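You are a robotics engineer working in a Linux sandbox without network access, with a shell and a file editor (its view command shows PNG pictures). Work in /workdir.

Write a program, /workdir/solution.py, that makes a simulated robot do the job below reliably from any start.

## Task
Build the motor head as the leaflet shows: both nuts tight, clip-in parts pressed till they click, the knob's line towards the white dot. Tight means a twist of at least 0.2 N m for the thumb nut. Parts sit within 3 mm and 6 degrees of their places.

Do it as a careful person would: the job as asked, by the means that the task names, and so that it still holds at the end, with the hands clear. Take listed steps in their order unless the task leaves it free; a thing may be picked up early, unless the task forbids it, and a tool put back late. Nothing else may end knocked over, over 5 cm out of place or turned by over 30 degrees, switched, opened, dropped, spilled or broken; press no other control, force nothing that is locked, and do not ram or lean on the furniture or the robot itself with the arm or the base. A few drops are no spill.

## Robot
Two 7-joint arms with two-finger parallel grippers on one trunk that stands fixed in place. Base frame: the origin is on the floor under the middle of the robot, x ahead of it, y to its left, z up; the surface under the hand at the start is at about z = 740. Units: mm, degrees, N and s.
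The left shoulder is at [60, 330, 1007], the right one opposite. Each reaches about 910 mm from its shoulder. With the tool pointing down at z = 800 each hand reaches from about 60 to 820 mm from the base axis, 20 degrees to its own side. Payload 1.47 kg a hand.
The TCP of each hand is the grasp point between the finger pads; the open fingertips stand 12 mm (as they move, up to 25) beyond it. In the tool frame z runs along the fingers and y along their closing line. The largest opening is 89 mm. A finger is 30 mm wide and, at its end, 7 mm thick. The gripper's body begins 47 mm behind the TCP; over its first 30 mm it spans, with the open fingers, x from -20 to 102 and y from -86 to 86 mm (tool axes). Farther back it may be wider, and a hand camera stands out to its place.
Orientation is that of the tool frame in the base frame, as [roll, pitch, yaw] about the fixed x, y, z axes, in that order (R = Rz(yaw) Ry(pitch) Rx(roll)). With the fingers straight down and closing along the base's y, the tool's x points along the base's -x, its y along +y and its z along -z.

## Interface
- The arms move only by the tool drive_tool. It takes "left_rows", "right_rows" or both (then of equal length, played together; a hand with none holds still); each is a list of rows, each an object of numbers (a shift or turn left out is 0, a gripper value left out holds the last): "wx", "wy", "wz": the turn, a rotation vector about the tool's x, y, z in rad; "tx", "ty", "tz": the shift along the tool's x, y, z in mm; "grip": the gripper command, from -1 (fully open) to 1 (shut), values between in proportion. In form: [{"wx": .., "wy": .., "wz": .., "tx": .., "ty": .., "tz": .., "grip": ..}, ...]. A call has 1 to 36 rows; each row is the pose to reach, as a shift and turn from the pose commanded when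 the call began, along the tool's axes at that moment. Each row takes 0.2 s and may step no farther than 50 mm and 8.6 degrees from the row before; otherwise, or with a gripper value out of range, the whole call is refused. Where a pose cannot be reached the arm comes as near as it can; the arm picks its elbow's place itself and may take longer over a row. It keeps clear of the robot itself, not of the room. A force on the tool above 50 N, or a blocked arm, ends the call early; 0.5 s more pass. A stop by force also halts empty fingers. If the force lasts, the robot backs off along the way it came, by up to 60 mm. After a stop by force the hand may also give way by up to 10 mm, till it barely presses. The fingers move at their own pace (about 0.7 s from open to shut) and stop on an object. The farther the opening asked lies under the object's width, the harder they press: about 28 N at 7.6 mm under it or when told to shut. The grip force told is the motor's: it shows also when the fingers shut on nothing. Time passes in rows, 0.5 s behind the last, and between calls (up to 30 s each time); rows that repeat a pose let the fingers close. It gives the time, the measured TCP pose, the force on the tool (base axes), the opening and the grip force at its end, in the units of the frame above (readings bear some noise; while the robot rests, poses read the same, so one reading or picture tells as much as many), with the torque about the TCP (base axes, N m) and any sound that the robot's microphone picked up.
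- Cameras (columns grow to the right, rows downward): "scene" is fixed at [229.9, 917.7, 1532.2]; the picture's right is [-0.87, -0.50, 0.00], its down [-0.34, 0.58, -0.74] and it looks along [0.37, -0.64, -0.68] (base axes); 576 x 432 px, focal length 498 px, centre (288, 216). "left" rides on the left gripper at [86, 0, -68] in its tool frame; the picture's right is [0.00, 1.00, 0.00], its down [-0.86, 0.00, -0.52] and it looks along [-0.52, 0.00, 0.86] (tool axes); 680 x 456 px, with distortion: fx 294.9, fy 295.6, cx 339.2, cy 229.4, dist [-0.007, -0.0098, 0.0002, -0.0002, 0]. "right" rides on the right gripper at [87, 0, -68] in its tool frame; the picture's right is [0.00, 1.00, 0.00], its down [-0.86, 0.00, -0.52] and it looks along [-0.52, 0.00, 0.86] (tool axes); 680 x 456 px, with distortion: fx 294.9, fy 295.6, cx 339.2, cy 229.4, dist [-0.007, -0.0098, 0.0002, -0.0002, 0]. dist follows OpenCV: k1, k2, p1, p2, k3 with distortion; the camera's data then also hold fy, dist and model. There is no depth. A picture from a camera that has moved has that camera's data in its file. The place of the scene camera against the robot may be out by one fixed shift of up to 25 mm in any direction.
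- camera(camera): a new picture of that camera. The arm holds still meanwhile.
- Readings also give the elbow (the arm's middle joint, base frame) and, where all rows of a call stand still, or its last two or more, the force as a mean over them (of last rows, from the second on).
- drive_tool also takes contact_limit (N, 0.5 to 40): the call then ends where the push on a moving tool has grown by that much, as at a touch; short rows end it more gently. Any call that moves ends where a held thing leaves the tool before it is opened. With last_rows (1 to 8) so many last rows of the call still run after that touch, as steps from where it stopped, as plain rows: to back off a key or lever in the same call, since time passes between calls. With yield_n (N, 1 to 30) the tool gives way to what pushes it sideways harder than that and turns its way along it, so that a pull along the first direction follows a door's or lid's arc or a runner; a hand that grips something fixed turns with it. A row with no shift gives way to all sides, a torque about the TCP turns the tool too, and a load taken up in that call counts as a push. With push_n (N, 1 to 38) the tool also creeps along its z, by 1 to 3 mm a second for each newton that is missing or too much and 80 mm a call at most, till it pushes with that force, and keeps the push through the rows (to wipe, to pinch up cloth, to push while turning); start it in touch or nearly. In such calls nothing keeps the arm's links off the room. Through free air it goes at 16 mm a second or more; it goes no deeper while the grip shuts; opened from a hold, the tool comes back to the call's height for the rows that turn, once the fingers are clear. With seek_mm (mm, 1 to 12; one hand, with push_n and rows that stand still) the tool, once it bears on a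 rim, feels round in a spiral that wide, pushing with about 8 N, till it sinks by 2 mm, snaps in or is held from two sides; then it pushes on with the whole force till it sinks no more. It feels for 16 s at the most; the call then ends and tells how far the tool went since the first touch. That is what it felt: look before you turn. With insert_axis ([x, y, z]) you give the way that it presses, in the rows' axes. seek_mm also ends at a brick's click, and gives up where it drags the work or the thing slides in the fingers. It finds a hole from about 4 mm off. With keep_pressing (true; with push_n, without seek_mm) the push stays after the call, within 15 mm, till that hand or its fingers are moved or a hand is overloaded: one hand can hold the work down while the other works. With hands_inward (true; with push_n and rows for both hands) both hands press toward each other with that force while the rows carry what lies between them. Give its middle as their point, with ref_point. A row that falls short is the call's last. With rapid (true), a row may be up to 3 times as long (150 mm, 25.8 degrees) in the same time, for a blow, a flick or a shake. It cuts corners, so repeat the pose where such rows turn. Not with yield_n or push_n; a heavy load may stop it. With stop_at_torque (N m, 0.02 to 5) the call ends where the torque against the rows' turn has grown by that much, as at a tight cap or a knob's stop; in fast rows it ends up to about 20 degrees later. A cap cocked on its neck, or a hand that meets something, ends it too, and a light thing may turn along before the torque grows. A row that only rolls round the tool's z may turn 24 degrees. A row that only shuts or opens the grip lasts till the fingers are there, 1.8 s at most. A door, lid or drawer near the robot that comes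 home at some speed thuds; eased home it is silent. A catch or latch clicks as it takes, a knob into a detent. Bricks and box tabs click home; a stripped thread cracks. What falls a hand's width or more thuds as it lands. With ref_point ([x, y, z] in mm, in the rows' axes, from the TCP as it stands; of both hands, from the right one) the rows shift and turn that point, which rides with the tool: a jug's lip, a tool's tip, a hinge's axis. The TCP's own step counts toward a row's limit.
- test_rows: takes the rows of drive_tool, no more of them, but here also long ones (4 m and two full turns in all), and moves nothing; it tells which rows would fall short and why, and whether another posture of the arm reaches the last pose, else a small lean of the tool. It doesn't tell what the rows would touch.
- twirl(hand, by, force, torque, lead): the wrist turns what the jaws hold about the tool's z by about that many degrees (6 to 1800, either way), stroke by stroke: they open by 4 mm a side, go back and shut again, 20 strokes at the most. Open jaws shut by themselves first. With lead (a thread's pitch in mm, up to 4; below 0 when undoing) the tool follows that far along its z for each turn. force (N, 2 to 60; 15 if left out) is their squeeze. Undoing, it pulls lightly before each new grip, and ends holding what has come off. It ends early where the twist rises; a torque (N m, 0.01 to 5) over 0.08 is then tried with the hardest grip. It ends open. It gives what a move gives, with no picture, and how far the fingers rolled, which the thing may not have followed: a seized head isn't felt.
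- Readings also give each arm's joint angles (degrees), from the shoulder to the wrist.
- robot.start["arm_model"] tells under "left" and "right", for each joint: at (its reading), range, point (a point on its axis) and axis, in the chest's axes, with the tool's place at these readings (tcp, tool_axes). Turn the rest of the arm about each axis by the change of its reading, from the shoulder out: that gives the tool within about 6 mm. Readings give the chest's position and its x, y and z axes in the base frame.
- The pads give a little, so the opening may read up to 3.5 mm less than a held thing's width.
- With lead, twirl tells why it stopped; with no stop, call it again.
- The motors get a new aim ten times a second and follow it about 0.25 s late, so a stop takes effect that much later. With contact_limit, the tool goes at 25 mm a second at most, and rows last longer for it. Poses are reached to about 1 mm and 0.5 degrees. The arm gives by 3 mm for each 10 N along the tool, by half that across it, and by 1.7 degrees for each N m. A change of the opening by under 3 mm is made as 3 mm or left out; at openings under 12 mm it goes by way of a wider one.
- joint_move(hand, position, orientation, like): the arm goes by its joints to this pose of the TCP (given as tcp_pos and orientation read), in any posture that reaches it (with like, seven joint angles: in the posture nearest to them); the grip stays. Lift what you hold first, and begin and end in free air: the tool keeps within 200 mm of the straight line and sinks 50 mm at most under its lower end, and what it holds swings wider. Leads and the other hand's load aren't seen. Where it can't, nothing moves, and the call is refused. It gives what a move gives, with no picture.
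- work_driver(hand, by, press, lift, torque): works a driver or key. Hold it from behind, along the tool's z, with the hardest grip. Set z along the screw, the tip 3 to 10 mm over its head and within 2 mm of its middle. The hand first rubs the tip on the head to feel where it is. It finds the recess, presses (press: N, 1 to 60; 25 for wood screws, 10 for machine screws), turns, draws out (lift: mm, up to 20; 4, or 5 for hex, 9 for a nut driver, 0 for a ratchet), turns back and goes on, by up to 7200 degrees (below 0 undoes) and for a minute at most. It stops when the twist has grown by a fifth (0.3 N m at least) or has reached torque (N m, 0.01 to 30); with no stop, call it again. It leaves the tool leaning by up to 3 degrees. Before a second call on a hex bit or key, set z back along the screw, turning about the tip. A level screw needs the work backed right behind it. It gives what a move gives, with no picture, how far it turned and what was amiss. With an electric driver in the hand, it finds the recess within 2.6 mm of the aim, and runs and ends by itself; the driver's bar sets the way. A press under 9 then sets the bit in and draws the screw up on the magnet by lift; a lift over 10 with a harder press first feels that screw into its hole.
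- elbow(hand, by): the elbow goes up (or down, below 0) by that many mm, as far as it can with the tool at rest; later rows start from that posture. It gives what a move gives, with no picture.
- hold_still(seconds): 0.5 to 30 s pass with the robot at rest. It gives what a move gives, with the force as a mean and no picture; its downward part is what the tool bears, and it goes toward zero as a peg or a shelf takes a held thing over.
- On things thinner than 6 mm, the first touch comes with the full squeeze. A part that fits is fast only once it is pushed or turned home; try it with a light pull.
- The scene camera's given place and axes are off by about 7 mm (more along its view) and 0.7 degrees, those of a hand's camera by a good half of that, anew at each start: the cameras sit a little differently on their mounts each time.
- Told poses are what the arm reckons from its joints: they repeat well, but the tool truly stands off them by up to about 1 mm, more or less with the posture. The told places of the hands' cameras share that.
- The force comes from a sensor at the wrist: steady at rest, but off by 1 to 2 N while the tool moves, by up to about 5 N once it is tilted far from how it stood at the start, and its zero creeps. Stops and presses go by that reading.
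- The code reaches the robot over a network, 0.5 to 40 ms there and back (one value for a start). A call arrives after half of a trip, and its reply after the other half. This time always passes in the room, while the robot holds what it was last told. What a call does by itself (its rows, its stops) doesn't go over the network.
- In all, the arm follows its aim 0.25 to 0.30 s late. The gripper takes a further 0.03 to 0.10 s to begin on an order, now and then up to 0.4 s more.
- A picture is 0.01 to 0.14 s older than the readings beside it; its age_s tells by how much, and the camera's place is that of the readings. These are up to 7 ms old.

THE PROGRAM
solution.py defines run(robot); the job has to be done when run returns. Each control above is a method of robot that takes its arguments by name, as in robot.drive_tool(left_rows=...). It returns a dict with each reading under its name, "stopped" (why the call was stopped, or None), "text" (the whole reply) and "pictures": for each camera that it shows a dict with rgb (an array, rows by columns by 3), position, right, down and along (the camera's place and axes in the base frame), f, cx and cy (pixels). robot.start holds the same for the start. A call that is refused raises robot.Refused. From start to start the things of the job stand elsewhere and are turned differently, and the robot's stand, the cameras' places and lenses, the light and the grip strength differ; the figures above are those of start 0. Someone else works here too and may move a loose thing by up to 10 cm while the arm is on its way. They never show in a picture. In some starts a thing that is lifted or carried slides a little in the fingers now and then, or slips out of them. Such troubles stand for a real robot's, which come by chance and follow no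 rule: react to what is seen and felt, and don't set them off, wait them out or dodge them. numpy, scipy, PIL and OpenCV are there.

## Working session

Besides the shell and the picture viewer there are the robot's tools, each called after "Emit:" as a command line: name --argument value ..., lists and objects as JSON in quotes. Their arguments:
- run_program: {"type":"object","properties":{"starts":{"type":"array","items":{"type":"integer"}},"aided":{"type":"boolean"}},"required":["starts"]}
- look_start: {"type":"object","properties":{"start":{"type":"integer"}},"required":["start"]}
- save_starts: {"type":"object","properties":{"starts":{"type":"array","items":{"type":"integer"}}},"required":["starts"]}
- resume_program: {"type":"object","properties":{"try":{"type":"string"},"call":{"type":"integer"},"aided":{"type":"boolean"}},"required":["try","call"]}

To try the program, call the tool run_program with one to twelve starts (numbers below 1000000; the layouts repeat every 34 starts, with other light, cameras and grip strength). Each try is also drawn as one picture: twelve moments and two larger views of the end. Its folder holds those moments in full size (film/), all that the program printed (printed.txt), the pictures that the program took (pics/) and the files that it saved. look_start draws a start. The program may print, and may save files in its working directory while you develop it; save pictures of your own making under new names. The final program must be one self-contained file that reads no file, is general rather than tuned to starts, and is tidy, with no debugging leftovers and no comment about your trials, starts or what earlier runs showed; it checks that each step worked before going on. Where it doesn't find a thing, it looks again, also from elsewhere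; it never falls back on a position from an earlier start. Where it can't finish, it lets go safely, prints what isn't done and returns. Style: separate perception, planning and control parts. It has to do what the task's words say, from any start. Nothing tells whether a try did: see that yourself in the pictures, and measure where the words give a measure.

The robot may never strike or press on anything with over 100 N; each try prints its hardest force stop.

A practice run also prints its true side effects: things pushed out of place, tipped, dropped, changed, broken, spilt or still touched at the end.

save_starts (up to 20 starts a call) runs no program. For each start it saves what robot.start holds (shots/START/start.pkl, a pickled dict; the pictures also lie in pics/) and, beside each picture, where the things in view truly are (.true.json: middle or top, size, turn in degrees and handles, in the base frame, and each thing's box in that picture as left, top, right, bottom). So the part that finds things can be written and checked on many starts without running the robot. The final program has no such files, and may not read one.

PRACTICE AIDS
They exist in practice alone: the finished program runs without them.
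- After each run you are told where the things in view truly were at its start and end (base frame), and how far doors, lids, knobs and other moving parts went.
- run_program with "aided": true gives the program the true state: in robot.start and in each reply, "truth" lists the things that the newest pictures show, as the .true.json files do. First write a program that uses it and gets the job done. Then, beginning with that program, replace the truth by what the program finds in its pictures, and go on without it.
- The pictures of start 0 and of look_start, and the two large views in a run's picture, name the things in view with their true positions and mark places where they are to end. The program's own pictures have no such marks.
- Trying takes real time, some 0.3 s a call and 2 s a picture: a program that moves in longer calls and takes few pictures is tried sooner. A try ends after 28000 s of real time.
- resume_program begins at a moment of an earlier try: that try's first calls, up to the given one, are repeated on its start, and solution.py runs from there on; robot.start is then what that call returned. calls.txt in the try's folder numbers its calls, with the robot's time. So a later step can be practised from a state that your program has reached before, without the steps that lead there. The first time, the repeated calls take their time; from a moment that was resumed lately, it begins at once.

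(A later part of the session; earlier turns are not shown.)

```bash
cd /workdir && sed -n 400,771p src/30_perception.py
```

```text
    trace("knob", middle)
    if middle < -0.4:
        knob.pose = upright.pose @ KNOB.reversal()
    elif middle:
        face_pointer(upright, views)
        knob.pose = upright.pose


def face_pointer(thing, views):
    """Turns an upright thing about its axis till its y axis runs along the bright line on its top."""
    spokes = spins("z", np.radians(np.arange(0, 360, 4.0)))[..., 1]
    profile = top_shades(thing, views, np.arange(4, 12.1, 2)[:, None, None] * spokes).mean(0)
    if profile.max() > 0:
        thing.pose = thing.pose @ turn(Z, heading(spokes[profile.argmax()]) - 90)
        strip = ground_grid((-4.5, 2.5), (4.5, 10.5), 0.25, 0)
        for _ in range(2):
            cuts = top_shades(thing, views, strip)
            weights = np.maximum(cuts - (cuts.max(0) + np.median(cuts, 0)) / 2, 0) + 1e-9
            slope = np.polyfit(strip[0, :, 1], np.average(strip[..., 0], 0, weights), 1)[0]
            thing.pose = thing.pose @ turn(Z, -np.degrees(np.arctan(slope)))


@dataclass(eq=False)
class Finding:
    """A thing as the pictures suggest it, with the gain over the backdrop and the share of its edges seen."""
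    thing: Thing
    gain: float
    pixels: float
    support: float
    edges: float

    @property
    def quality(self):
        unseen = self.thing.kind.shape.radius ** 2
        return (self.gain + 3 * self.support * self.pixels) / (self.pixels + 0.5 * unseen)

    @property
    def weight(self):
        return self.gain * (1 + self.support)

    @property
    def credible(self):
        return self.quality > 2.5 and self.support > 0.45 or self.quality > 1.8 and self.support > 0.62

    @property
    def sure(self):
        return self.quality > 4 and self.support > 0.65


def judge(thing, views, rare=False, freedom=PLANAR, reaches=(4, 3, 2, 1.5, 1)):
    """Fits a supposed thing to the pictures' edges and tells how well it explains them."""
    borne_out, edges = fit_edges([thing], views, freedom, reaches)[0]
    if thing.kind is KNOB and abs(lean(thing.pose) - 90) > 60:
        read_knob(thing, views)
    gain, pixels = (value[0] for value in colour_gain(thing.kind, thing.pose[None], views, 1500))
    return Finding(thing, gain - (0.15 * abs(gain) if rare else 0), pixels, borne_out / (edges + 6), edges)


@functools.lru_cache(maxsize=None)
def heading_marks(kind):
    """The bright parts off the axis of a large, round, black kind."""
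    marks = [s for s in kind.shape.solids if s.centre[:2].any() and s.colour in (ORANGE, WHITE)]
    return Kind("marks", Shape(marks, 1.5), kind.colour)


def turned_to_marks(thing, views, margin):
    """The pose of the deck or the cover, turned about its axis if its marks show elsewhere better by a margin."""
    poses = np.array([thing.pose @ turn(Z, angle) for angle in range(360)])
    gains, pixels = colour_gain(heading_marks(thing.kind), poses, views, 300, BLACK)
    return poses[gains.argmax()] if gains.max() > max(gains[0], 0) + margin * pixels.max() else thing.pose


def framed(leaflet, views):
    """The leaflet's pose, about a rough one, in which the table shows just outside its outline and not inside."""
    rim, best = LEAFLET.shape.edges[::2, :3], leaflet.pose
    steps = np.array(list(itertools.product(range(-3, 4), repeat=3)))
    for stride in (20, 10, 5, 2.5):
        poses = twisted(best, steps * (1, 1, stride / 40) @ sliding(stride), moved(best, LEAFLET.shape.centre))
        rims = [rim * (1 + s * stride / 150) @ poses[:, :3, :3].transpose(0, 2, 1) + poses[:, None, :3, 3] for s in (1, -1)]
        votes = np.zeros(len(poses))
        for view in views:
            pixels, seen = view.project(np.array(rims))
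            outside, inside = (view.colours[view.cell(pixels)] == TABLE) & seen.all(0)
            votes += outside.sum(1) - inside.sum(1)
        best = poses[votes.argmax()]
    return best


def loosened(finding, views):
    """The finding, or a tilted one if that fits better: a part may lean on another, or over the table's edge."""
    kind, start = finding.thing.kind, finding.thing.pose
    if finding.support > 0.72 or kind.shape.radius > 100 or len(views) < 2:
        return finding
    leaning = twisted(start, np.vstack([np.zeros(6), tumbling(0)[3:], -tumbling(0)[3:]]), finding.thing.centre)
    tilted = judge(Thing(kind, climb(kind, views, leaning, tumbling(3))), views, freedom=FREE)
    on_top = moved(tilted.thing.pose, kind.shape.hull)[:, 2].min() < TABLE_TOP + 4
    return tilted if on_top and tilted.support > finding.support + 0.12 and tilted.gain > finding.gain else finding


def overlap(thing, others):
    """The share of a thing's surface that lies inside other things."""
    points = moved(thing.pose, colour_samples(thing.kind)[0])
    return float(np.mean(clearance(points, others) < -2))


def examine(kind, views, spot, rare):
    """The likeliest of the usual or the rare ways in which a kind may lie near a spot."""
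    poses = []
    for rest in kind.rare_rests if rare else kind.rests:
        span = 360 if abs(rest[2, 2]) < 0.99 else 360 / (kind.order or 360)
        headings = np.arange(0, span, 15 if kind.shape.radius > 100 else 30)
        starts = [shift(*spot[:2]) @ turn(Z, angle) @ kind.resting(rest) for angle in headings]
        poses.append(climb(kind, views, starts, sliding(0.22 * kind.shape.radius)))
    gains, findings = colour_gain(kind, np.array(poses).reshape(-1, 4, 4), views, 600)[0], []
    for way in np.flatnonzero(gains >= 0.6 * gains.max(initial=1)):
        findings.append(judge(Thing(kind, poses[way]), views, rare))
        first = findings[-1].thing
        if kind in (DECK, COVER):
            findings[-1] = judge(Thing(kind, turned_to_marks(first, views, 0)), views)
        elif kind.order == 1 or lean(first.pose) > 45 and not kind.reversible:
            about = twisted(first.pose, np.r_[np.zeros(5), np.pi], first.centre)
            findings.append(judge(Thing(kind, about), views, rare))
    return findings


def search(kind, views, others, low, high, places=(), count=5):
    """Looks for a kind within a rectangle of the table and at given places; gives the best finding, if any."""
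    findings = [judge(Thing(kind, place), views, freedom=0.01 * PLANAR, reaches=(1.5, 1)) for place in places
                if all(distance(other.pose, place) > 25 for other in others if other.kind is kind)]
    for rare, spot in itertools.product((False, True), likely_spots(kind, views, low, high, count)):
        if not any(f.sure and (rare or f.support > 0.8) for f in findings):
            findings += [f for f in examine(kind, views, spot, rare) if overlap(f.thing, others) < 0.2]
    if not findings:
        return None
    best = max(findings, key=lambda f: f.quality)
    rivals = [f for f in findings if np.linalg.norm(f.thing.centre - best.thing.centre) < kind.shape.radius]
    return loosened(max(rivals, key=lambda f: f.weight), views)


def search_aloft(kind, views, others, low, high):
    """Looks for a kind that may lie anyhow on top of other things, within a rectangle; gives the best finding."""
    spacing = max(kind.shape.radius / 5, 4)
    grid = np.stack([ground_grid(low, high, spacing, z) for z in np.arange(TABLE_TOP, TABLE_TOP + 190, spacing)])
    score = ndimage.gaussian_filter(colour_votes(kind, views, grid) * (clearance(grid, others, 1) > 0), 1.2)
    turns, findings = [pose(r) @ shift(*-kind.shape.centre) for r in Rotation.create_group("I").as_matrix()], []
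    for _ in range(3):
        spot = grid[np.unravel_index(score.argmax(), score.shape)]
        score *= np.linalg.norm(grid - spot, axis=-1) > kind.shape.radius
        rough = climb(kind, views, shift(*spot) @ np.array(turns), tumbling(0.25 * kind.shape.radius))
        middle = moved(rough, kind.shape.centre)
        for starts in ([rough], shift(*middle) @ np.array(turns)):
            thing = Thing(kind, climb(kind, views, starts, tumbling(0.08 * kind.shape.radius)))
            findings.append(judge(thing, views, freedom=FREE))
    return max((f for f in findings if overlap(f.thing, others) < 0.25), key=lambda f: f.weight, default=None)


def apparent_area(thing, view):
    """About how many cells of a picture's backdrop a thing would fill if nothing hid it."""
    shape = thing.kind.shape
    area = np.prod(np.sort(shape.high - shape.low)[:2])
    return area * (view.focal[0] / COARSE / np.linalg.norm(thing.centre - view.eye)) ** 2


def outline_change(view, before, after):
    """How far the outline of a thing lies, on average, from that of another in a picture (mm)."""
    masks = []
    for thing in (before, after):
        view.stage([thing], None)
        masks.append(view.owner == id(thing))
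    rim = masks[0] & ~ndimage.binary_erosion(masks[0])
    cell = COARSE * np.linalg.norm(before.centre - view.eye) / view.focal[0]
    return cell * (masks[0] ^ masks[1]).sum() / max(rim.sum(), 10)


class World:
    """What is known of the table and the things on it."""

    def __init__(self):
        self.cameras = {"left": Camera(), "right": Camera()}
        self.table, self.things, self.seats = None, [], {}
        self.losses = []    # things as they were last known, each time that one has gone
        self.failures = []  # the hands and their poses that have led to setbacks in the present step

    def of(self, kind):
        return [thing for thing in self.things if thing.kind is kind]

    def others(self, *left_out):
        return [thing for thing in self.things if thing not in left_out]

    def stage(self, views, *left_out):
        for view in views:
            view.stage(self.others(*left_out), self.table)

    def berths(self, kind, places):
        """Those of some places that take a kind: the thing that each belongs to, and the place in its frame."""
        return [(base, place) for taken, base_kind, place in places if taken is kind for base in self.of(base_kind)]

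    def missing(self):
        wanted = LANDMARKS + SMALL_PARTS
        return [kind for k, kind in enumerate(wanted) if wanted[:k + 1].count(kind) > len(self.of(kind))]

    def add(self, thing, views):
        if thing.kind.reversible and lean(thing.pose) > 120:
            thing.pose = thing.pose @ thing.kind.reversal()
        found = [thing] + ([Thing(LEAFLET_FOOT, thing.pose @ FOOT_UNDER_LEAFLET)] if thing.kind is LEAFLET else [])
        self.things += found
        for view, new in itertools.product(views, found):
            view.paint(new)

    def lose(self, thing):
        self.things.remove(thing)
        self.losses.append(thing)

    def lost(self):
        """The things that are missing now as they were last known, the latest first."""
        return [thing for thing in reversed(self.losses) if thing.kind in self.missing()]

    def trusts(self, finding):
        """Whether to act on a finding. The oftener its kind has gone from that place, the better it has to be."""
        if finding is None or not finding.credible or self.table.inset(finding.thing.centre) < -10:
            return False
        gone = sum(t.kind is finding.thing.kind and apart(t.centre, finding.thing.centre) < 30 for t in self.losses)
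        return finding.quality > min(1.4 + 0.8 * gone, 3.5)

    def find(self, kinds, views, strict=True, about=None):
        """Looks for kinds all over the table, and for some more closely about a spot each; adds those that it finds."""
        self.stage(views)
        low, high = self.table.low, np.minimum(self.table.high, (FARTHEST, np.inf))
        for kind in kinds:
            nests = [rack.pose @ place for rack, place in self.berths(kind, NESTS)]
            findings = [search(kind, views, self.things, low, high, nests, 2 if kind.shape.radius > 100 else 5)]
            trace("find", kind.name, findings[0])
            if about and kind in about and kind.grips and not (findings[0] and findings[0].sure):
                findings.append(self.look_about(kind, views, about[kind], 170))
            best = max(filter(self.trusts if strict else None, findings), key=lambda f: f.quality, default=None)
            if best:
                self.add(best.thing, views)

    def calibrate(self, views, reaches):
        self.stage(views)
        sharp = [thing for thing in self.things if thing.kind not in (LEAFLET, LEAFLET_FOOT, MOTOR)]
        fit_edges(sharp, views, PLANAR, reaches, np.diag([0.15, 0.15, 0.15, 0.008, 0.008, 0.008]))

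    def survey(self, views):
        """Finds the table and all things, and how the cameras sit, from pictures of the whole table."""
        for camera in self.cameras.values():
            calibrate_by_fingers([view for view in views if view.camera is camera])
        self.things = []
        self.stage(views)
        self.table = find_table(views)
        self.find(LANDMARKS, views, strict=False)
        self.calibrate(views, (4, 3, 2, 1.5, 1))
        leaflets, self.things = self.of(LEAFLET), []
        self.stage(views)
        for leaflet in leaflets:
            self.add(Thing(LEAFLET, framed(leaflet, views)), views)
        self.find(self.missing(), views)
        self.calibrate(views, (1.5, 1))
        self.review(views)

    def loose(self):
        """The parts that are yet to be fitted."""
        return [thing for thing in self.things if thing.kind.grips and thing not in self.seats]

    def built(self):
        """The deck and what has been fitted to it."""
        return [*self.of(DECK), *self.seats]

    def base(self):
        """The thing by which the whole of what has been built is followed, as a list of one or none."""
        return [thing for thing in self.built() if thing.kind in (DECK, COVER)][-1:]

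    def place(self, thing, new_pose):
        """Notes a thing's pose. The deck, and the cover on it, take along all that has been built."""
        change = new_pose @ inverse(thing.pose)
        for other in self.built() if thing in self.built() and thing.kind in (DECK, COVER) else [thing]:
            other.pose = change @ other.pose

    def track(self, thing, views):
        """Fits a thing to fresh pictures near its known place; False if they show that it isn't there."""
        self.stage(views, thing)
        kind = thing.kind
        usual = np.diag([3, 3, 0, 0, 0, 2 / kind.shape.radius if thing in self.loose() else 0.002])
        if kind is COVER and thing not in self.seats:
            thing.pose = turned_to_marks(thing, views, 1 / len(views))
        best = judge(Thing(kind, thing.pose), views, freedom=usual, reaches=(5, 3, 2, 1.5, 1, 1))
        if best.edges < 20:
            return True
        if best.support < 0.7:
            starts = thing.pose, climb(kind, views, [thing.pose], sliding(5))
            other = max((judge(Thing(kind, start), views, reaches=WIDE) for start in starts), key=lambda f: f.support)
            best = other if other.support > best.support + 0.08 else best
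        trace("track", thing, best, views)
        if best.support + 0.05 * np.clip(best.quality, 0, 4) < (0.5 if apart(best.thing.centre, thing.centre) < 1.5 else 0.62):
            return False
        self.place(thing, best.thing.pose)
        return True

    def gone(self, view):
        """The things in whose places a picture shows the bare table."""
        self.stage([view])
        gone = []
        for thing in self.base() + self.loose():
            core = ndimage.binary_erosion((view.owner == id(thing)) & (view.shown < TABLE), iterations=2)
            trace("gone", thing, core.sum(), view.bare[core].sum())
            if view.bare[core].sum() > max(0.35 * core.sum(), 0.08 * apparent_area(thing, view), 8):
                gone.append(thing)
        return gone

    def showing(self, thing, views):
        """The pictures that should show a good part of a thing."""
        self.stage(views, *(self.seats if thing.kind is DECK else ()))
        return [view for view in views if (view.owner == id(thing)).sum() > 0.25 * apparent_area(thing, view)]

    def review(self, views, spot=None, wanted=()):
        """Checks all things against fresh pictures, and looks in them for those that have gone.

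        What has gone from about a spot, and some kinds besides, are looked for more closely there."""
        for base in self.base():
            seen, known = self.showing(base, views), base.pose
            if len(seen) > 1 and not self.track(base, seen):
                self.stage(seen, *self.built())
                starts = [shift(x, y) @ known for x, y in itertools.product(range(-80, 81, 40), repeat=2)]
                self.place(base, climb(base.kind, seen, starts, sliding(15)))
                if not self.track(base, seen):
                    self.place(base, known)
        for thing in self.loose():
            seen = self.showing(thing, views)
            if len(seen) > 1 and not self.track(thing, seen):
                self.lose(thing)
        near = [thing.kind for thing in self.lost() if spot is not None and apart(thing.centre, spot) < NEARBY]
        self.find(self.missing(), views, about=dict.fromkeys([*wanted, *near], spot))

    def look_about(self, kind, views, spot, reach, *left_out):
        """The best finding of a kind about a spot: on the table, in or over its seats, or on top of other things."""
        self.stage(views, *left_out)
        others, low, high = self.others(*left_out), spot[:2] - reach, spot[:2] + reach
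        places = [base.pose @ shift(z=height) @ place for base, place in self.berths(kind, NESTS + STEPS)
                  for height in np.arange(0, kind.entry, 2) if apart(moved(base.pose, place[:3, 3]), spot) < 1.5 * reach]
        best = search(kind, views, others, low, high, places)
        if best is None or not best.sure or left_out and best.support < 0.8:
            aloft = search_aloft(kind, views, others, low, high)
            best = aloft if best is None or aloft and aloft.weight > 1.1 * best.weight else best
        trace("refind", kind.name, best, views)
        return best if best and best.credible else None

    def reconsider(self, part, views):
        """Looks afresh for a part whose pose is in doubt, and takes what is found if that explains the pictures better."""
        kind = part.kind
        best = self.look_about(kind, views, part.centre, kind.shape.radius + 20, part)
        known = judge(Thing(kind, part.pose), views, freedom=0.01 * PLANAR, reaches=(1.5, 1))
        trace("known", known.weight, known.support, best and best.weight)
        if best and best.weight > 1.08 * known.weight:
            alike = [best.thing.pose] + [best.thing.pose @ kind.reversal()] * (kind.reversible or kind.tight)
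            part.pose = max(alike, key=lambda other: dot(other[:3, 2], part.pose[:3, 2] if kind.tight else Z))

    def seen_in_hand(self, part, view):
        """The part as a picture shows it between the fingers, where it can only slide and turn in the pads' plane."""
        self.stage([view], part)
        kind, closing = part.kind, view.hand.pose[:3, 1]
        across = unit(np.cross(closing, part.centre - view.eye))
        axes = np.kron(np.eye(2), np.stack([across, closing, np.cross(across, closing)], 1))
        freedom = axes @ np.diag([2, 0.4, 2 * (kind.shape.radius > 60), 0.004, 0.05, 0.004])
        if kind.order == 1 and kind.grips[0].headings > 1:
            freedom[3:, 5] = 0.05 * part.pose[:3, 2]
        moves = (axes * (2, 0, 0, 0, 0.2, 0)).T[[0, 4]]
        slid = climb(kind, [view], twisted(part.pose, np.array([(0, 0), (0, 1), (0, -1)]) @ moves, part.centre), moves)
        kept = judge(Thing(kind, part.pose), [view], freedom=freedom)
        other = max((judge(Thing(kind, start), [view], freedom=1.5 * freedom, reaches=WIDE)
                     for start in (part.pose, slid)), key=lambda f: f.support)
        trace("hand", part, kept, other, view)
        return other if other.support > kept.support + (0.15 if other.gain > kept.gain else 0.35) else kept
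```

```bash
cd /workdir && cat src/60_job.py
```

```text
# ======================================================================================
# The job
# ======================================================================================

# Where each camera stands for the first look round, where on the table it looks, and the bearing of the picture's top.
SURVEY = {
    "left": (((430, 120, 1060), (600, 180), -140), ((620, 0, 1120), (620, 60), -100), ((610, 180, 1130), (620, 180), 0),
             ((760, 430, 1110), (720, 430), 0), ((600, 680, 1110), (620, 620), 40), ((640, 400, 1120), (620, 330), 90),
             ((440, 500, 1100), (540, 500), 120)),
    "right": (((430, -200, 1060), (600, -150), 130), ((640, -20, 1120), (620, -60), 90), ((600, -100, 1130), (600, -60), 0),
              ((760, -230, 1110), (760, -230), 0), ((620, -400, 1110), (640, -330), -70),
              ((440, -330, 1100), (540, -300), -110)),
}

ATTEMPTS = 12      # at each step
MOVES = 8          # of parts in one attempt
SEATED = 1.5       # how far above its seat a part may be felt
NUT_TORQUE = 0.35  # N m

# The parts whose pose in the fingers a picture tells well, if it bears out that share of their edges.
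PLAIN_IN_HAND = {COVER: 0.65, MOTOR: 0.55, GASKET: 0.55}


class Job:
    """Works through the leaflet."""

    def __init__(self, robot):
        self.world, readings = World(), dict(robot.start)
        self.arms = {hand: Arm(robot, hand, readings, self.world) for hand in HANDS}
        self.arm, self.transfer = self.arms["left"], None
        self.doubts, self.bad_spots, self.dragged, self.stirred = collections.Counter(), [], np.zeros(3), True

    def use(self, hand):
        """Gives an arm the table to itself, and parks the other; with no hand, both."""
        for other in self.arms.values():
            if other.hand != hand and distance(other.tool, parking_pose(other.hand)) > 20:
                other.rise()
                other.travel(parking_pose(other.hand))
        self.arm = self.arms.get(hand, self.arm)
        return self.arm

    @property
    def clicked(self):
        """Whether a click has been heard since the part was last brought to its seat."""
        return any(arm.clicks for arm in self.arms.values())

    def forget_clicks(self):
        for arm in self.arms.values():
            arm.clicks = 0

    def doubt(self, reason, place=None, times=2):
        """Raises a setback on a sign that may be false, but only the first few times in a step."""
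        self.doubts[reason] += 1
        if self.doubts[reason] <= times:
            raise Setback(reason, place)

    # ---- Looking ----

    def look_round(self):
        views = []
        for hand, stations in SURVEY.items():
            arm = self.use(hand)
            arm.grip(OPEN)
            arm.rise()
            for eye, target, bearing in stations:
                arm.travel(looking_pose(eye, (*target, TABLE_TOP), bearing))
                views.append(arm.look())
        return views

    def survey(self):
        self.world.survey(self.look_round())

    def inspect(self, place, wanted=()):
        """Looks at a place from three sides, and brings what is known of it up to date."""
        world, point = self.world, np.array([*place[:2], TABLE_TOP])
        arm, views = self.use(nearest_hand(point)), []
        point[2] += max(arm.relief().lift(point[None], 12), 0) / 2
        arm.grip(OPEN)
        for side in 50 * sum(self.doubts.values()) + np.arange(0, 360, 120):
            tool = viewpoint(arm.hand, point, side, arm.relief(), arm.joints)
            if tool is not None:
                arm.travel(tool)
                views.append(arm.look())
        world.review(views, point, wanted)
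        for part in world.loose():
            if apart(part.centre, point) < 25 and part.kind.shape.radius < 100 and len(world.showing(part, views)) > 1:
                world.reconsider(part, views)

    def seek(self, kind):
        """The loose parts of a kind, or the deck. If none is known, it is looked for all over and on top of things."""
        def known():
            return [thing for thing in self.world.of(kind) if thing not in self.world.seats]
        if not known():
            self.world.review(self.look_round())
        for thing in [thing for large in (DECK, COVER, MOTOR, RACK) for thing in self.world.of(large)]:
            if not known():
                self.inspect(thing.centre, [kind])
        if not known():
            raise Setback(f"the {kind.name} wasn't found")
        return known()

    def watch(self, thing, view):
        """Brings a thing's pose up to date by a picture; gives how far it was off."""
        known = thing.centre
        if not self.world.track(thing, [view]):
            raise Setback(f"the {thing.kind.name} isn't where it was", known)
        return apart(thing.centre, known)

    def check_hold(self, view):
        """Makes sure by a picture that the part lies in the fingers as it did."""
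        arm, part = self.arm, self.arm.part
        found = self.world.seen_in_hand(part, view)
        change = outline_change(view, part, found.thing)
        trace("hold", self, found, change)
        if found.support > PLAIN_IN_HAND.get(part.kind, 1) and change < (6 if found.support > 0.72 else 3):
            part.pose, arm.part_in_hand = found.thing.pose, inverse(arm.tool) @ found.thing.pose
        elif found.support > 0.5 and change > 1.9 or abs(arm.width - arm.held_width) > 3 or part.kind is COVER:
            self.doubt(f"the {part.kind.name} has slid in the fingers", times=3)
        if part.kind is KNOB:
            read_knob(part, [view])
            arm.part_in_hand = inverse(arm.tool) @ part.pose
            if lean(part.pose) > 90:
                raise Setback("the knob is upside down")

    # ---- Handling ----

    def reach(self, transfer):
        """Brings the open fingers round a part; gives the tool's pose there, or None if the part lies otherwise."""
        arm, part = self.use(transfer.hand), transfer.part
        grasp = inverse(part.pose) @ transfer.take

        def as_planned():
            return distance(part.pose @ grasp, transfer.take) < 6 and angle_between(part.pose @ grasp, transfer.take) < 8
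        arm.grip(OPEN)
        way, view = arm.hover(transfer.take), arm.look()
        for thing in self.world.gone(view):
            self.doubt(f"the {thing.kind.name} has been moved", thing.centre)
        self.watch(part, view)
        if not as_planned():
            return None
        tool, narrowing = part.pose @ grasp, np.linspace(transfer.grip.openings[1], OPEN, 6)
        height = max(40, hand_lift(relief_without(self.world), tool[:3, :3], tool[:3, 3], narrowing, ROOMY) + 10)
        arm.descend(way, shift(z=height) @ tool)
        if self.watch(part, arm.look()) > 3.5:
            self.doubt(f"the {part.kind.name} isn't lying as it seemed to", part.centre, 1)
        if not as_planned():
            arm.rise()
            return None
        tool = part.pose @ grasp
        arm.grip(transfer.grip.openings[1])
        arm.settle(shift(z=height) @ tool)
        if arm.feel(shift(z=4) @ tool, 5, step=5) or arm.feel(tool, 5) and distance(arm.tool, tool) > 2:
            raise Setback(f"the hand met something on its way to the {part.kind.name}", part.centre)
        return tool

    def put_down(self, place):
        """Sets the held part down on the table."""
        arm, part = self.arm, self.arm.part
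        tool = place @ inverse(arm.part_in_hand)
        self.bad_spots.append((moved(place, part.kind.shape.centre), 50))
        early = 24 + 10 * self.doubts["any"]
        arm.descend(arm.hover(tool), shift(z=early) @ tool)
        arm.feel(shift(z=5) @ tool, 3, step=3) or arm.feel(shift(z=-12) @ tool, 3)
        if arm.tool[2, 3] > tool[2, 3] + 4:
            arm.feel(tool, 7)
        off = abs(arm.tool[2, 3] - tool[2, 3])
        trace("set down", arm.tool[2, 3] - tool[2, 3])
        self.bad_spots.pop()
        arm.part, part.pose = None, place
        arm.leave()
        if off > 4 or arm.hold.patch is None or not part.kind.is_resting(place):
            self.inspect(part.centre)

    def line_up(self, base, seat):
        """Brings the held part over its seat by what the camera shows; gives the tool's pose for the part's seat."""
        arm, kind = self.arm, self.arm.part.kind

        def seated():
            return base.pose @ seat @ inverse(arm.part_in_hand)

        def check():
            view = arm.look()
            if kind is not COVER and self.watch(base, view) > 8:
                self.doubt(f"the {base.kind.name} has been moved", base.centre)
            self.check_hold(view)
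        way = arm.hover(seated())
        check()
        arm.descend(way, shift(z=kind.entry + 25) @ seated())
        check()
        return seated()

    def insert(self, base, seat):
        """Feels for the way into the held part's seat, and lowers it as far as the hand has room."""
        arm, kind = self.arm, self.arm.part.kind
        tool = self.line_up(base, seat)
        self.forget_clicks()
        gap = release_gap(arm.relief(), tool, arm.hold, kind)
        if gap is None:
            raise Setback(f"the {kind.name} lies badly in the fingers")
        bottom, inside, misses = gap or -3, max(kind.entry - kind.lead_in, gap + 0.5), []

        def height():
            return arm.tool[2, 3] - tool[2, 3]
        arm.settle(shift(z=kind.entry + 20) @ tool)
        if arm.feel(shift(z=kind.entry + 6) @ tool, 3.5, step=3):
            raise Setback(f"the {kind.name} met something above its place")
        for _ in range(kind.feels):
            aim = shift(*next_offset(kind, misses)) @ tool
            if misses:
                arm.move(shift(z=3) @ arm.aim, shift(z=misses[-1][1] + 3) @ aim, step=3)
            arm.feel(shift(z=bottom) @ aim, kind.touch, step=0.3 * kind.touch)
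            offset = arm.tool[:3, 3] - tool[:3, 3]
            trace("peck", kind.name, aim, tool, offset, gap)
            shove = 36 if kind.tight else 10 if kind.push >= 30 and len(misses) > 3 else 0
            if shove and offset[2] >= inside and promising(kind, offset[2], misses):
                arm.press(shove, lambda: height() < inside - 1.5)
                if height() >= inside and not kind.tight:
                    arm.wriggle()
                trace("shoved", height())
            if height() < inside:
                break
            misses.append(((offset + aim[:3, 3] - tool[:3, 3]) * (0.5, 0.5, 0), offset[2]))
        else:
            raise Setback(f"the {kind.name} didn't go into its place")
        if height() > gap + 1:
            arm.feel(shift(z=bottom - 3 - height()) @ arm.aim, 3 * kind.touch)
        trace("lowered", kind.name, height())
        if kind.tight and offset[2] < 2 and not self.clicked:
            arm.turn_over()
            raise Setback(f"the {kind.name} is upside down")

    def carry_out(self, transfer):
        """Moves a part as planned; tells whether it did, or has only seen that the plan has to be made anew."""
        part, base = transfer.part, transfer.base
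        seat = base and inverse(base.pose) @ transfer.place
        trace("transfer", transfer)
        if base and part.kind is COVER:
            self.preview(transfer)
        tool = self.reach(transfer)
        if tool is None:
            return False
        arm, self.transfer = self.arm, transfer
        arm.take(part, transfer.grip, tool, part.kind.squeeze if base else max(part.kind.squeeze, 3))
        arm.rise(20)
        if base is None:
            self.put_down(transfer.place)
            return True
        self.insert(base, seat)
        if part.kind is NUT:
            arm.tighten(NUT_TORQUE)
        arm.part, part.pose = None, base.pose @ levelled(seat)
        arm.leave()
        return True

    def preview(self, transfer):
        """Looks at a base with the empty hand, as the hand will stand there with a part that hides it."""
        arm, tool = self.use(transfer.hand), transfer.place @ inverse(transfer.part.pose) @ transfer.take
        arm.grip(OPEN)
        arm.hover(tool)
        if self.watch(transfer.base, arm.look()) > 8:
            self.doubt(f"the {transfer.base.kind.name} has been moved", transfer.base.centre)

    def slide(self, move):
        """Slides the deck or a part over what it lies on."""
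        arm, thing = self.use(move.hand), move.thing
        grasp = inverse(thing.pose) @ move.take
        trace("slide", thing.kind.name, move.way)
        arm.grip(OPEN)
        way = arm.hover(move.take)
        if self.watch(thing, arm.look()) > 5:
            raise Setback(f"the {thing.kind.name} has been moved", thing.centre)
        arm.grip(move.opening)
        arm.descend(way, pose(move.take[:3, :3], moved(thing.pose, grasp[:3, 3])))
        arm.grip(0)
        start = arm.tool[:3, 3]
        arm.feel(shift(*move.way + 2 * unit(move.way)) @ arm.aim, move.force, step=3)
        arm.follow([arm.tool], 3)
        gone = (arm.tool[:3, 3] - start) * (1, 1, 0)
        self.dragged = self.dragged + gone * (thing.kind is DECK)
        self.world.place(thing, shift(*gone) @ thing.pose)
        arm.grip(move.opening)
        arm.rise(25)
        self.inspect(thing.centre)

    def press_home(self, part, seat):
        """Feels with the fingertips how high a part stands, and presses it till it is down and a clip has clicked."""
        kind, relief = part.kind, relief_without(self.world, part)
        point = moved(seat, (*kind.push_point, kind.shape.high[2]))
        tools = {hand: pressing_pose(hand, point, kind.push_opening, relief, self.arms[hand].joints) for hand in HANDS}
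        hands = [hand for hand in HANDS if tools[hand] is not None]
        if not hands:
            raise Setback(f"the {kind.name} can't be reached to press it", point)
        arm = self.use(max(hands, key=lambda hand: lean(tools[hand]) + 5 * (hand == self.arm.hand)))
        error = np.median(arm.height_errors)
        tool = shift(z=error) @ tools[arm.hand]
        arm.grip(kind.push_opening)
        near = shift(z=kind.entry + 4) @ tool
        arm.descend(arm.hover(tool), near)
        arm.settle(near)

        def height():
            return arm.tool[2, 3] - tool[2, 3]
        for last in (False, False, True):
            touched = arm.feel(shift(z=-6) @ tool, 3)
            felt = height()
            trace("felt", kind.name, felt, self.clicked)
            down = touched and -3.3 < felt < SEATED + 1.2 * (self.clicked or self.doubts["any"] > 2)
            entered = touched and felt < kind.entry - (0 if kind.tight else 1.5)
            if down and (self.clicked or not kind.clips) or last or not entered:
                break
            arm.press(kind.push, lambda: self.clicked if kind.clips else height() < 0.5)
            arm.move(shift(z=3) @ arm.aim, step=3)
        if down and kind.tight:
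            arm.press(38)
        arm.rise(20)
        if not down:
            part.pose = shift(z=max(felt, 0)) @ seat if touched else part.pose
            raise Setback(f"the {kind.name} isn't seated", point)
        if kind.tight and not self.clicked:
            part.pose = seat @ kind.reversal()
            raise Setback(f"the {kind.name} is upside down", point)
        if kind.clips and not self.clicked:
            self.doubt(f"the {kind.name} hasn't clicked", point, 2)
        elif kind.clips and not kind.tight:
            arm.height_errors.append(error + felt)

    def check_seat(self, part, base, seat):
        """Makes sure by a picture that a part which isn't pressed lies in its place."""
        arm = self.arm
        arm.grip(OPEN)
        view = arm.look()
        if part.kind is not COVER:
            self.watch(base, view)
        self.watch(part, view)
        aside, _, angle = misfit(part, base.pose @ seat)
        trace("lies", part.kind.name, aside, angle)
        if aside > 2.4 or angle > 5:
            self.doubt(f"the {part.kind.name} lies off its place", part.centre, 3)

    # ---- The steps ----

    def make_room(self):
        """Brings the deck within reach, and takes parts away from where they would be boxed in."""
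        deck = self.seek(DECK)[0]
        for _ in range(MOVES):
            move = next_chore(self.world, deck, self.dragged)
            if move is None:
                break
            self.slide(move) if isinstance(move, Slide) else self.carry_out(move)

    def bring(self, kind, base, seat):
        """Brings a part of a kind into a seat, unless one is there already that needs only pressing; gives the part."""
        part = lodged(self.world, kind, base.pose @ seat)
        self.doubts["lodged"] += part is not None
        if part and (self.doubts["lodged"] % 3 or self.clicked):
            grasp = next(plan_grasps(self.world, part, base), None) if kind is NUT else None
            if grasp and self.reach(grasp) is not None:
                self.arm.tighten(NUT_TORQUE)
                self.arm.rise(25)
            return part
        for _ in range(MOVES):
            if kind is COVER:
                self.inspect(self.seek(kind)[0].centre)
            parts = [part] if part in self.world.things else self.seek(kind)
            move = next_move(self.world, parts, base, seat)
            if move is None:
                self.make_room()
                raise Setback(f"no way was found to move the {kind.name}", parts[0].centre)
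            if isinstance(move, Slide):
                self.slide(move)
            elif self.carry_out(move) and move.base is base:
                return move.part
        raise Setback(f"the {kind.name} didn't come to lie as planned")

    def fit(self, kind, base_kind, seat):
        """One attempt at a step of the leaflet."""
        base = (self.world.of(base_kind) or self.seek(base_kind))[0]
        part = self.bring(kind, base, seat)
        if kind.push:
            self.press_home(part, base.pose @ seat)
        if kind in (GASKET, MOUNT, COVER, KNOB):
            self.check_seat(part, base, seat)
        self.world.seats[part] = seat
        trace("after", part, self, base.pose @ seat)

    def empty_hand(self):
        """Takes the hand up, and puts what it holds down on the table."""
        arm = self.arm
        arm.aim = arm.tool
        arm.rise(15)
        if arm.part:
            place = plan_set_down(self.world, self.transfer, inverse(arm.part_in_hand), self.bad_spots)
            self.put_down(self.transfer.take @ arm.part_in_hand if place is None else place)

    def recover(self, place):
        """Empties the hand, and finds out anew where things are: about a place, and where any have been lost."""
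        self.empty_hand()
        visited = []
        while self.world.table and place is not None and len(visited) < 4:
            self.inspect(place)
            visited.append(place)
            place = next((thing.centre for thing in self.world.lost()
                          if all(apart(thing.centre, other) > NEARBY for other in visited)), None)

    def persist(self, action, *arguments):
        """Tries an action till it works, with a fresh look after each setback; tells whether it did work."""
        self.doubts.clear()
        self.world.failures.clear()
        self.forget_clicks()
        place = None
        for _ in range(ATTEMPTS):
            try:
                if place is not None:
                    self.recover(place)
                    place = None
                action(*arguments)
                return True
            except (Setback, ValueError) as setback:
                print(f"Setback: {setback}.")
                trace("SETBACK", setback, self)
                self.doubts["any"] += 1
                self.stirred = True
                self.world.failures.append((self.arm.hand, self.arm.errand))
                places = place, getattr(setback, "place", None), self.arm.tool[:3, 3]
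                place = next(known for known in places if known is not None)
        return False

    def withdraw(self):
        if self.arm.part:
            self.empty_hand()
        self.use(None)

    def build(self):
        """Works through the steps; gives those that aren't done."""
        steps = list(STEPS[len(self.world.seats):])
        while steps and (self.world.table or self.persist(self.survey)):
            trace("step", len(STEPS) - len(steps), self)
            if self.stirred:
                self.persist(self.make_room)
                self.stirred = False
            if not self.persist(self.fit, *steps[0]):
                break
            steps.pop(0)
        self.persist(self.withdraw)
        return steps


def run(robot):
    left = Job(robot).build()
    print("Not done: " + ", ".join(kind.name for kind, _, _ in left) + "." if left else "The motor head is built.")
```

```bash
cd /workdir && cat src/50_control.py
```

```text
# ======================================================================================
# Control
# ======================================================================================

class Setback(Exception):
    """A step didn't go as planned, and has to be tried anew after a fresh look about a place (else under the hand)."""

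    def __init__(self, reason, place=None):
        super().__init__(reason)
        self.place = place


class Refusal(Setback):
    """The robot refused a move."""


GIVE = np.array([0.35, 0.35, 0.5])  # mm by which the arm yields to each N, sideways and upwards


class Arm:
    """One arm with its gripper and its camera, and the part that it holds."""

    def __init__(self, robot, hand, readings, world):
        self.robot, self.hand, self.readings, self.world = robot, hand, readings, world
        self.part, self.part_in_hand, self.hold = None, None, None  # the hold is the grip in which it has the part
        self.held_width, self.asked_width = 0.0, self.width
        self.aim, self.errand, self.clicks = self.tool, self.tool, 0
        self.height_errors = [0.3]  # by how much it has felt parts too high that had clicked home

    def reading(self, name):
        return np.array(self.readings[f"{self.hand}_{name}"], float)

    @property
    def tool(self):
        axes = Rotation.from_euler("xyz", self.reading("orientation"), degrees=True).as_matrix()
        return pose(axes, self.reading("tcp_pos"))

    @property
    def joints(self):
        return self.reading("joint angles")

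    @property
    def force(self):
        return self.reading("ft_force")

    @property
    def width(self):
        return float(self.reading("grip_width"))

    @property
    def opening(self):
        return int(np.clip(round(self.width), 0, 89))

    @property
    def squeezing(self):
        return self.reading("grip_force") > 0.7

    @property
    def load(self):
        """Points on the outside of the held part, in the tool frame."""
        return moved(self.part_in_hand, self.part.kind.shape.hull) if self.part else np.zeros((0, 3))

    def call(self, control, **arguments):
        height = self.tool[2, 3]
        try:
            reply = getattr(self.robot, control)(**arguments)
        except self.robot.Refused as refusal:
            trace("REFUSED", control, refusal)
            raise Refusal(f"{control} was refused: {refusal}") from None
        self.readings.update(reply)
        self.clicks += bool(re.search(r"heard:.*(snap|click)", reply["text"]))
        if self.part:
            self.part.pose = self.tool @ self.part_in_hand
        trace("call", self, control, arguments, reply)
        if self.part:
            self.heed_slip("left the tool" in reply["text"])
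        if "leant on" in reply["text"] and self.tool[2, 3] < height - 1:
            self.world.failures += [(self.hand, self.errand)] * 3
            raise Setback(f"the {self.hand} arm has touched something")
        return reply

    def heed_slip(self, told):
        """Raises a setback if the held part has gone or shifted."""
        part = self.part
        if self.width < min(self.asked_width + 1, self.held_width - 2) or told and not self.squeezing:
            self.aim = self.tool
            self.world.lose(part)
            self.let_go()
            raise Setback(f"the {part.kind.name} slipped out of the fingers")
        if told:
            raise Setback(f"the {part.kind.name} has shifted in the fingers")

    def drive(self, rows, **options):
        return self.call("drive_tool", **{f"{self.hand}_rows": rows}, **options)

    def arrive(self, aim):
        """Notes the commanded pose, about which the measured one scatters, unless the tool stands well off it."""
        tool = self.tool
        self.aim = pose(aim[:3, :3] if angle_between(aim, tool) < 0.45 else tool[:3, :3],
                        aim[:3, 3] if distance(aim, tool) < 1.1 else tool[:3, 3])

    def follow(self, waypoints, step, **options):
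        """Sends the commanded pose straight through poses, by that many mm a row; gives why it was stopped, if it was."""
        path = [self.aim]
        for goal in waypoints:
            start = path[-1]
            count = int(np.ceil(max(distance(start, goal) / step, angle_between(start, goal) / 6, 1)))
            path += [between(start, goal, (k + 1) / count) for k in range(count)]
        path.append(path[-1])
        for first in range(0, len(path) - 1, 36):
            leg = path[first:first + 37]
            changes = [inverse(leg[0]) @ goal for goal in leg[1:]]
            rows = [dict(zip(("tx", "ty", "tz", "wx", "wy", "wz"), map(float, [*c[:3, 3], *rotation_vector(c)])))
                    for c in changes]
            stopped, self.aim = self.drive(rows, **options)["stopped"], leg[-1]
            if stopped:
                way = unit(leg[-1][:3, 3] - leg[0][:3, 3])
                self.aim = shift(*way * dot(way, self.tool[:3, 3] - self.aim[:3, 3])) @ self.aim
                return stopped
        return None

    def move(self, *waypoints, step=35.0):
        """Goes straight through poses in free air."""
        stopped = self.follow(waypoints, step)
        self.arrive(self.aim)
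        if stopped:
            raise Setback(f"the {self.hand} arm was stopped: {stopped}")

    def feel(self, goal, limit, step=1.2):
        """Goes towards a pose till it is there or meets a force; tells whether it met one."""
        touched = bool(self.follow([goal], step, contact_limit=limit))
        if not touched:
            self.arrive(goal)
            if distance(self.tool, goal) > 4 + 0.6 * limit:
                raise Setback(f"the {self.hand} arm fell short")
        return touched

    def descend(self, way, goal):
        """Goes down a way to a pose in free air, heeding any touch."""
        if self.follow([rung for rung in way if rung[2, 3] > goal[2, 3] + 20] + [goal], 5, contact_limit=6):
            raise Setback(f"the {self.hand} hand met something on its way down")
        self.arrive(goal)

    def press(self, most, done=lambda: False):
        """From a touch, bears straight down with a rising force till something is done, and eases off again.

        Under load the arm also swerves sideways, by as much as the force is; the aim is set off against that."""
        rest, touch = self.force, self.tool[:3, 3]
        for wanted in [force for force in (6, 12, 19, 26, 33, 40) if force < most] + [most]:
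            force, here = self.force - rest, self.tool[:3, 3]
            swerve = (here - self.aim[:3, 3] - GIVE * force) * wanted / force[2] if force[2] > 3 else 0
            goal = (here if self.part else touch) - swerve
            goal[2] = self.aim[2, 3] + GIVE[2] * (force[2] - wanted)
            if self.follow([pose(self.aim[:3, :3], goal)], 1.2) or done():
                break
        self.follow([pose(self.aim[:3, :3], self.tool[:3, 3])], 3)

    def wriggle(self):
        """Turns the held part a little to and fro while bearing down lightly, and eases off again."""
        twists = np.array([(0, 0, -3.5, 0, 0, np.radians(angle)) for angle in (0, 1.5, 3, 3, 0, -1.5, -3, -3, 0)])
        self.follow(twisted(self.aim, twists, self.part.centre), 1.2)
        self.follow([pose(self.aim[:3, :3], self.tool[:3, 3])], 3)

    def settle(self, goal, step=20.0):
        """Goes to a pose, and makes up for what it is still off."""
        for _ in range(3):
            if distance(self.aim, goal) < 0.2 and angle_between(self.aim, goal) < 0.1:
                return
            self.move(goal, step=step)
        if distance(self.tool, goal) > 2.5 or angle_between(self.tool, goal) > 1.5:
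            raise Setback(f"the {self.hand} arm fell short")

    def grip(self, opening):
        if opening != self.asked_width:
            self.asked_width = opening
            self.drive([{"grip": float(np.clip(1 - 2 * opening / OPEN, -1, 1))}] * 2)

    def relief(self):
        return relief_without(self.world, self.part)

    def rise(self, slowly=0):
        """Goes straight up to the height of travel, slowly for the first so many mm."""
        if slowly:
            self.move(shift(z=slowly) @ self.aim, step=6)
        rungs, _ = ladder(self.hand, self.tool, self.opening, self.load, self.relief(), self.joints)
        if distance(rungs[0], rungs[-1]) > 5:
            self.move(*rungs[1:], step=25)

    def travel(self, tool, joints=None):
        """Goes from one pose at the height of travel to another."""
        relief = self.relief()
        joints = posture_for(self.hand, tool, relief) if joints is None else joints
        stages = None if joints is None else route(self.hand, self.joints, joints, self.opening, self.load, relief)
        if stages is None:
            raise Setback(f"the {self.hand} arm has no safe way there")
        for stage, goal in zip(stages, [*forward(self.hand, stages)[0][:-1], tool]):
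            self.swing(goal, stage)

    def swing(self, tool, joints, splits=3):
        """One move by the joints. It is made in halves where the wrist is about straight, or where it is refused."""
        change, bends = np.abs(joints - self.joints), (joints[5], self.joints[5])
        if change.max() < 8 or not splits:
            self.move(tool)
            return
        if splits == 1 or change[4:].max() < 36 or min(bends) > 20 or max(bends) < -20:
            angles = roll_pitch_yaw(tool)
            try:
                stopped = self.call("joint_move", hand=self.hand, position=tool[:3, 3].tolist(),
                                    orientation=angles, like=joints.tolist())["stopped"]
            except Refusal:
                pass
            else:
                self.arrive(tool)
                if stopped:
                    raise Setback(f"the {self.hand} arm was stopped: {stopped}")
                return
        middle = (self.joints + joints) / 2
        self.swing(forward(self.hand, middle)[0], middle, splits - 1)
        self.swing(tool, joints, splits - 1)

    def hover(self, tool):
        """Goes high above a pose; gives the way down to it."""
        self.errand = tool
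        rungs, joints = ladder(self.hand, tool, self.opening, self.load, self.relief())
        if joints is None:
            raise Setback(f"the {self.hand} arm can't come down there")
        self.travel(rungs[-1], joints)
        return rungs[-2::-1]

    def look(self):
        picture = self.call("camera", camera=self.hand)["pictures"][self.hand]
        return View(picture, self.world.cameras[self.hand], Thing(hand_kind(self.opening), self.tool))

    def shut(self, opening):
        """Shuts the fingers. On a soft part they need a moment to come to rest."""
        self.grip(opening)
        if opening:
            self.call("hold_still", seconds=0.5)

    def take(self, part, grip, tool, squeeze):
        """Shuts the fingers on a part, from about a pose that is right for it; they centre the part between them.

        A part that may barely be squeezed is taken anew till it is held but not squashed."""
        self.hold, wanted = grip, max(grip.width - squeeze, 0)
        self.shut(wanted)
        for _ in range(6 if squeeze < 1 else 0):
            squashed = self.width < grip.width - squeeze
            if self.squeezing and not squashed:
                break
            wanted += 0.3 if squashed else -0.3
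            self.let_go()
            self.shut(wanted)
        if not (self.squeezing and grip.width - 7 < self.width < grip.width + 2.5):
            self.let_go()
            raise Setback(f"the fingers didn't close on the {part.kind.name}")
        off = (inverse(self.tool) @ tool)[:3, 3] * (1, 0, 1)
        self.part, self.part_in_hand, self.held_width = part, shift(*off) @ inverse(tool) @ part.pose, self.width

    def let_go(self):
        self.part = None
        self.grip(self.hold.openings[1])

    def leave(self):
        """Lets go of the part, and takes the hand up."""
        self.let_go()
        if self.hold.way_out and lean(self.tool) < 165:
            self.move(self.aim @ shift(z=-self.hold.way_out), step=6)
        self.rise(25)

    def turn_over(self):
        """Notes that the held part's ends are the other way round."""
        self.part_in_hand = self.part_in_hand @ self.part.kind.reversal()
        self.part.pose = self.tool @ self.part_in_hand

    def tighten(self, torque):
        """Screws down the nut that is between the fingers."""
        self.part, self.asked_width = None, OPEN / 2
        for _ in range(5):
            reply = self.call("twirl", hand=self.hand, by=1440, force=20, torque=torque, lead=1.0)
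            self.aim = self.tool
            if "torque asked" in reply["text"]:
                return
        raise Setback("the nut didn't come tight")
```

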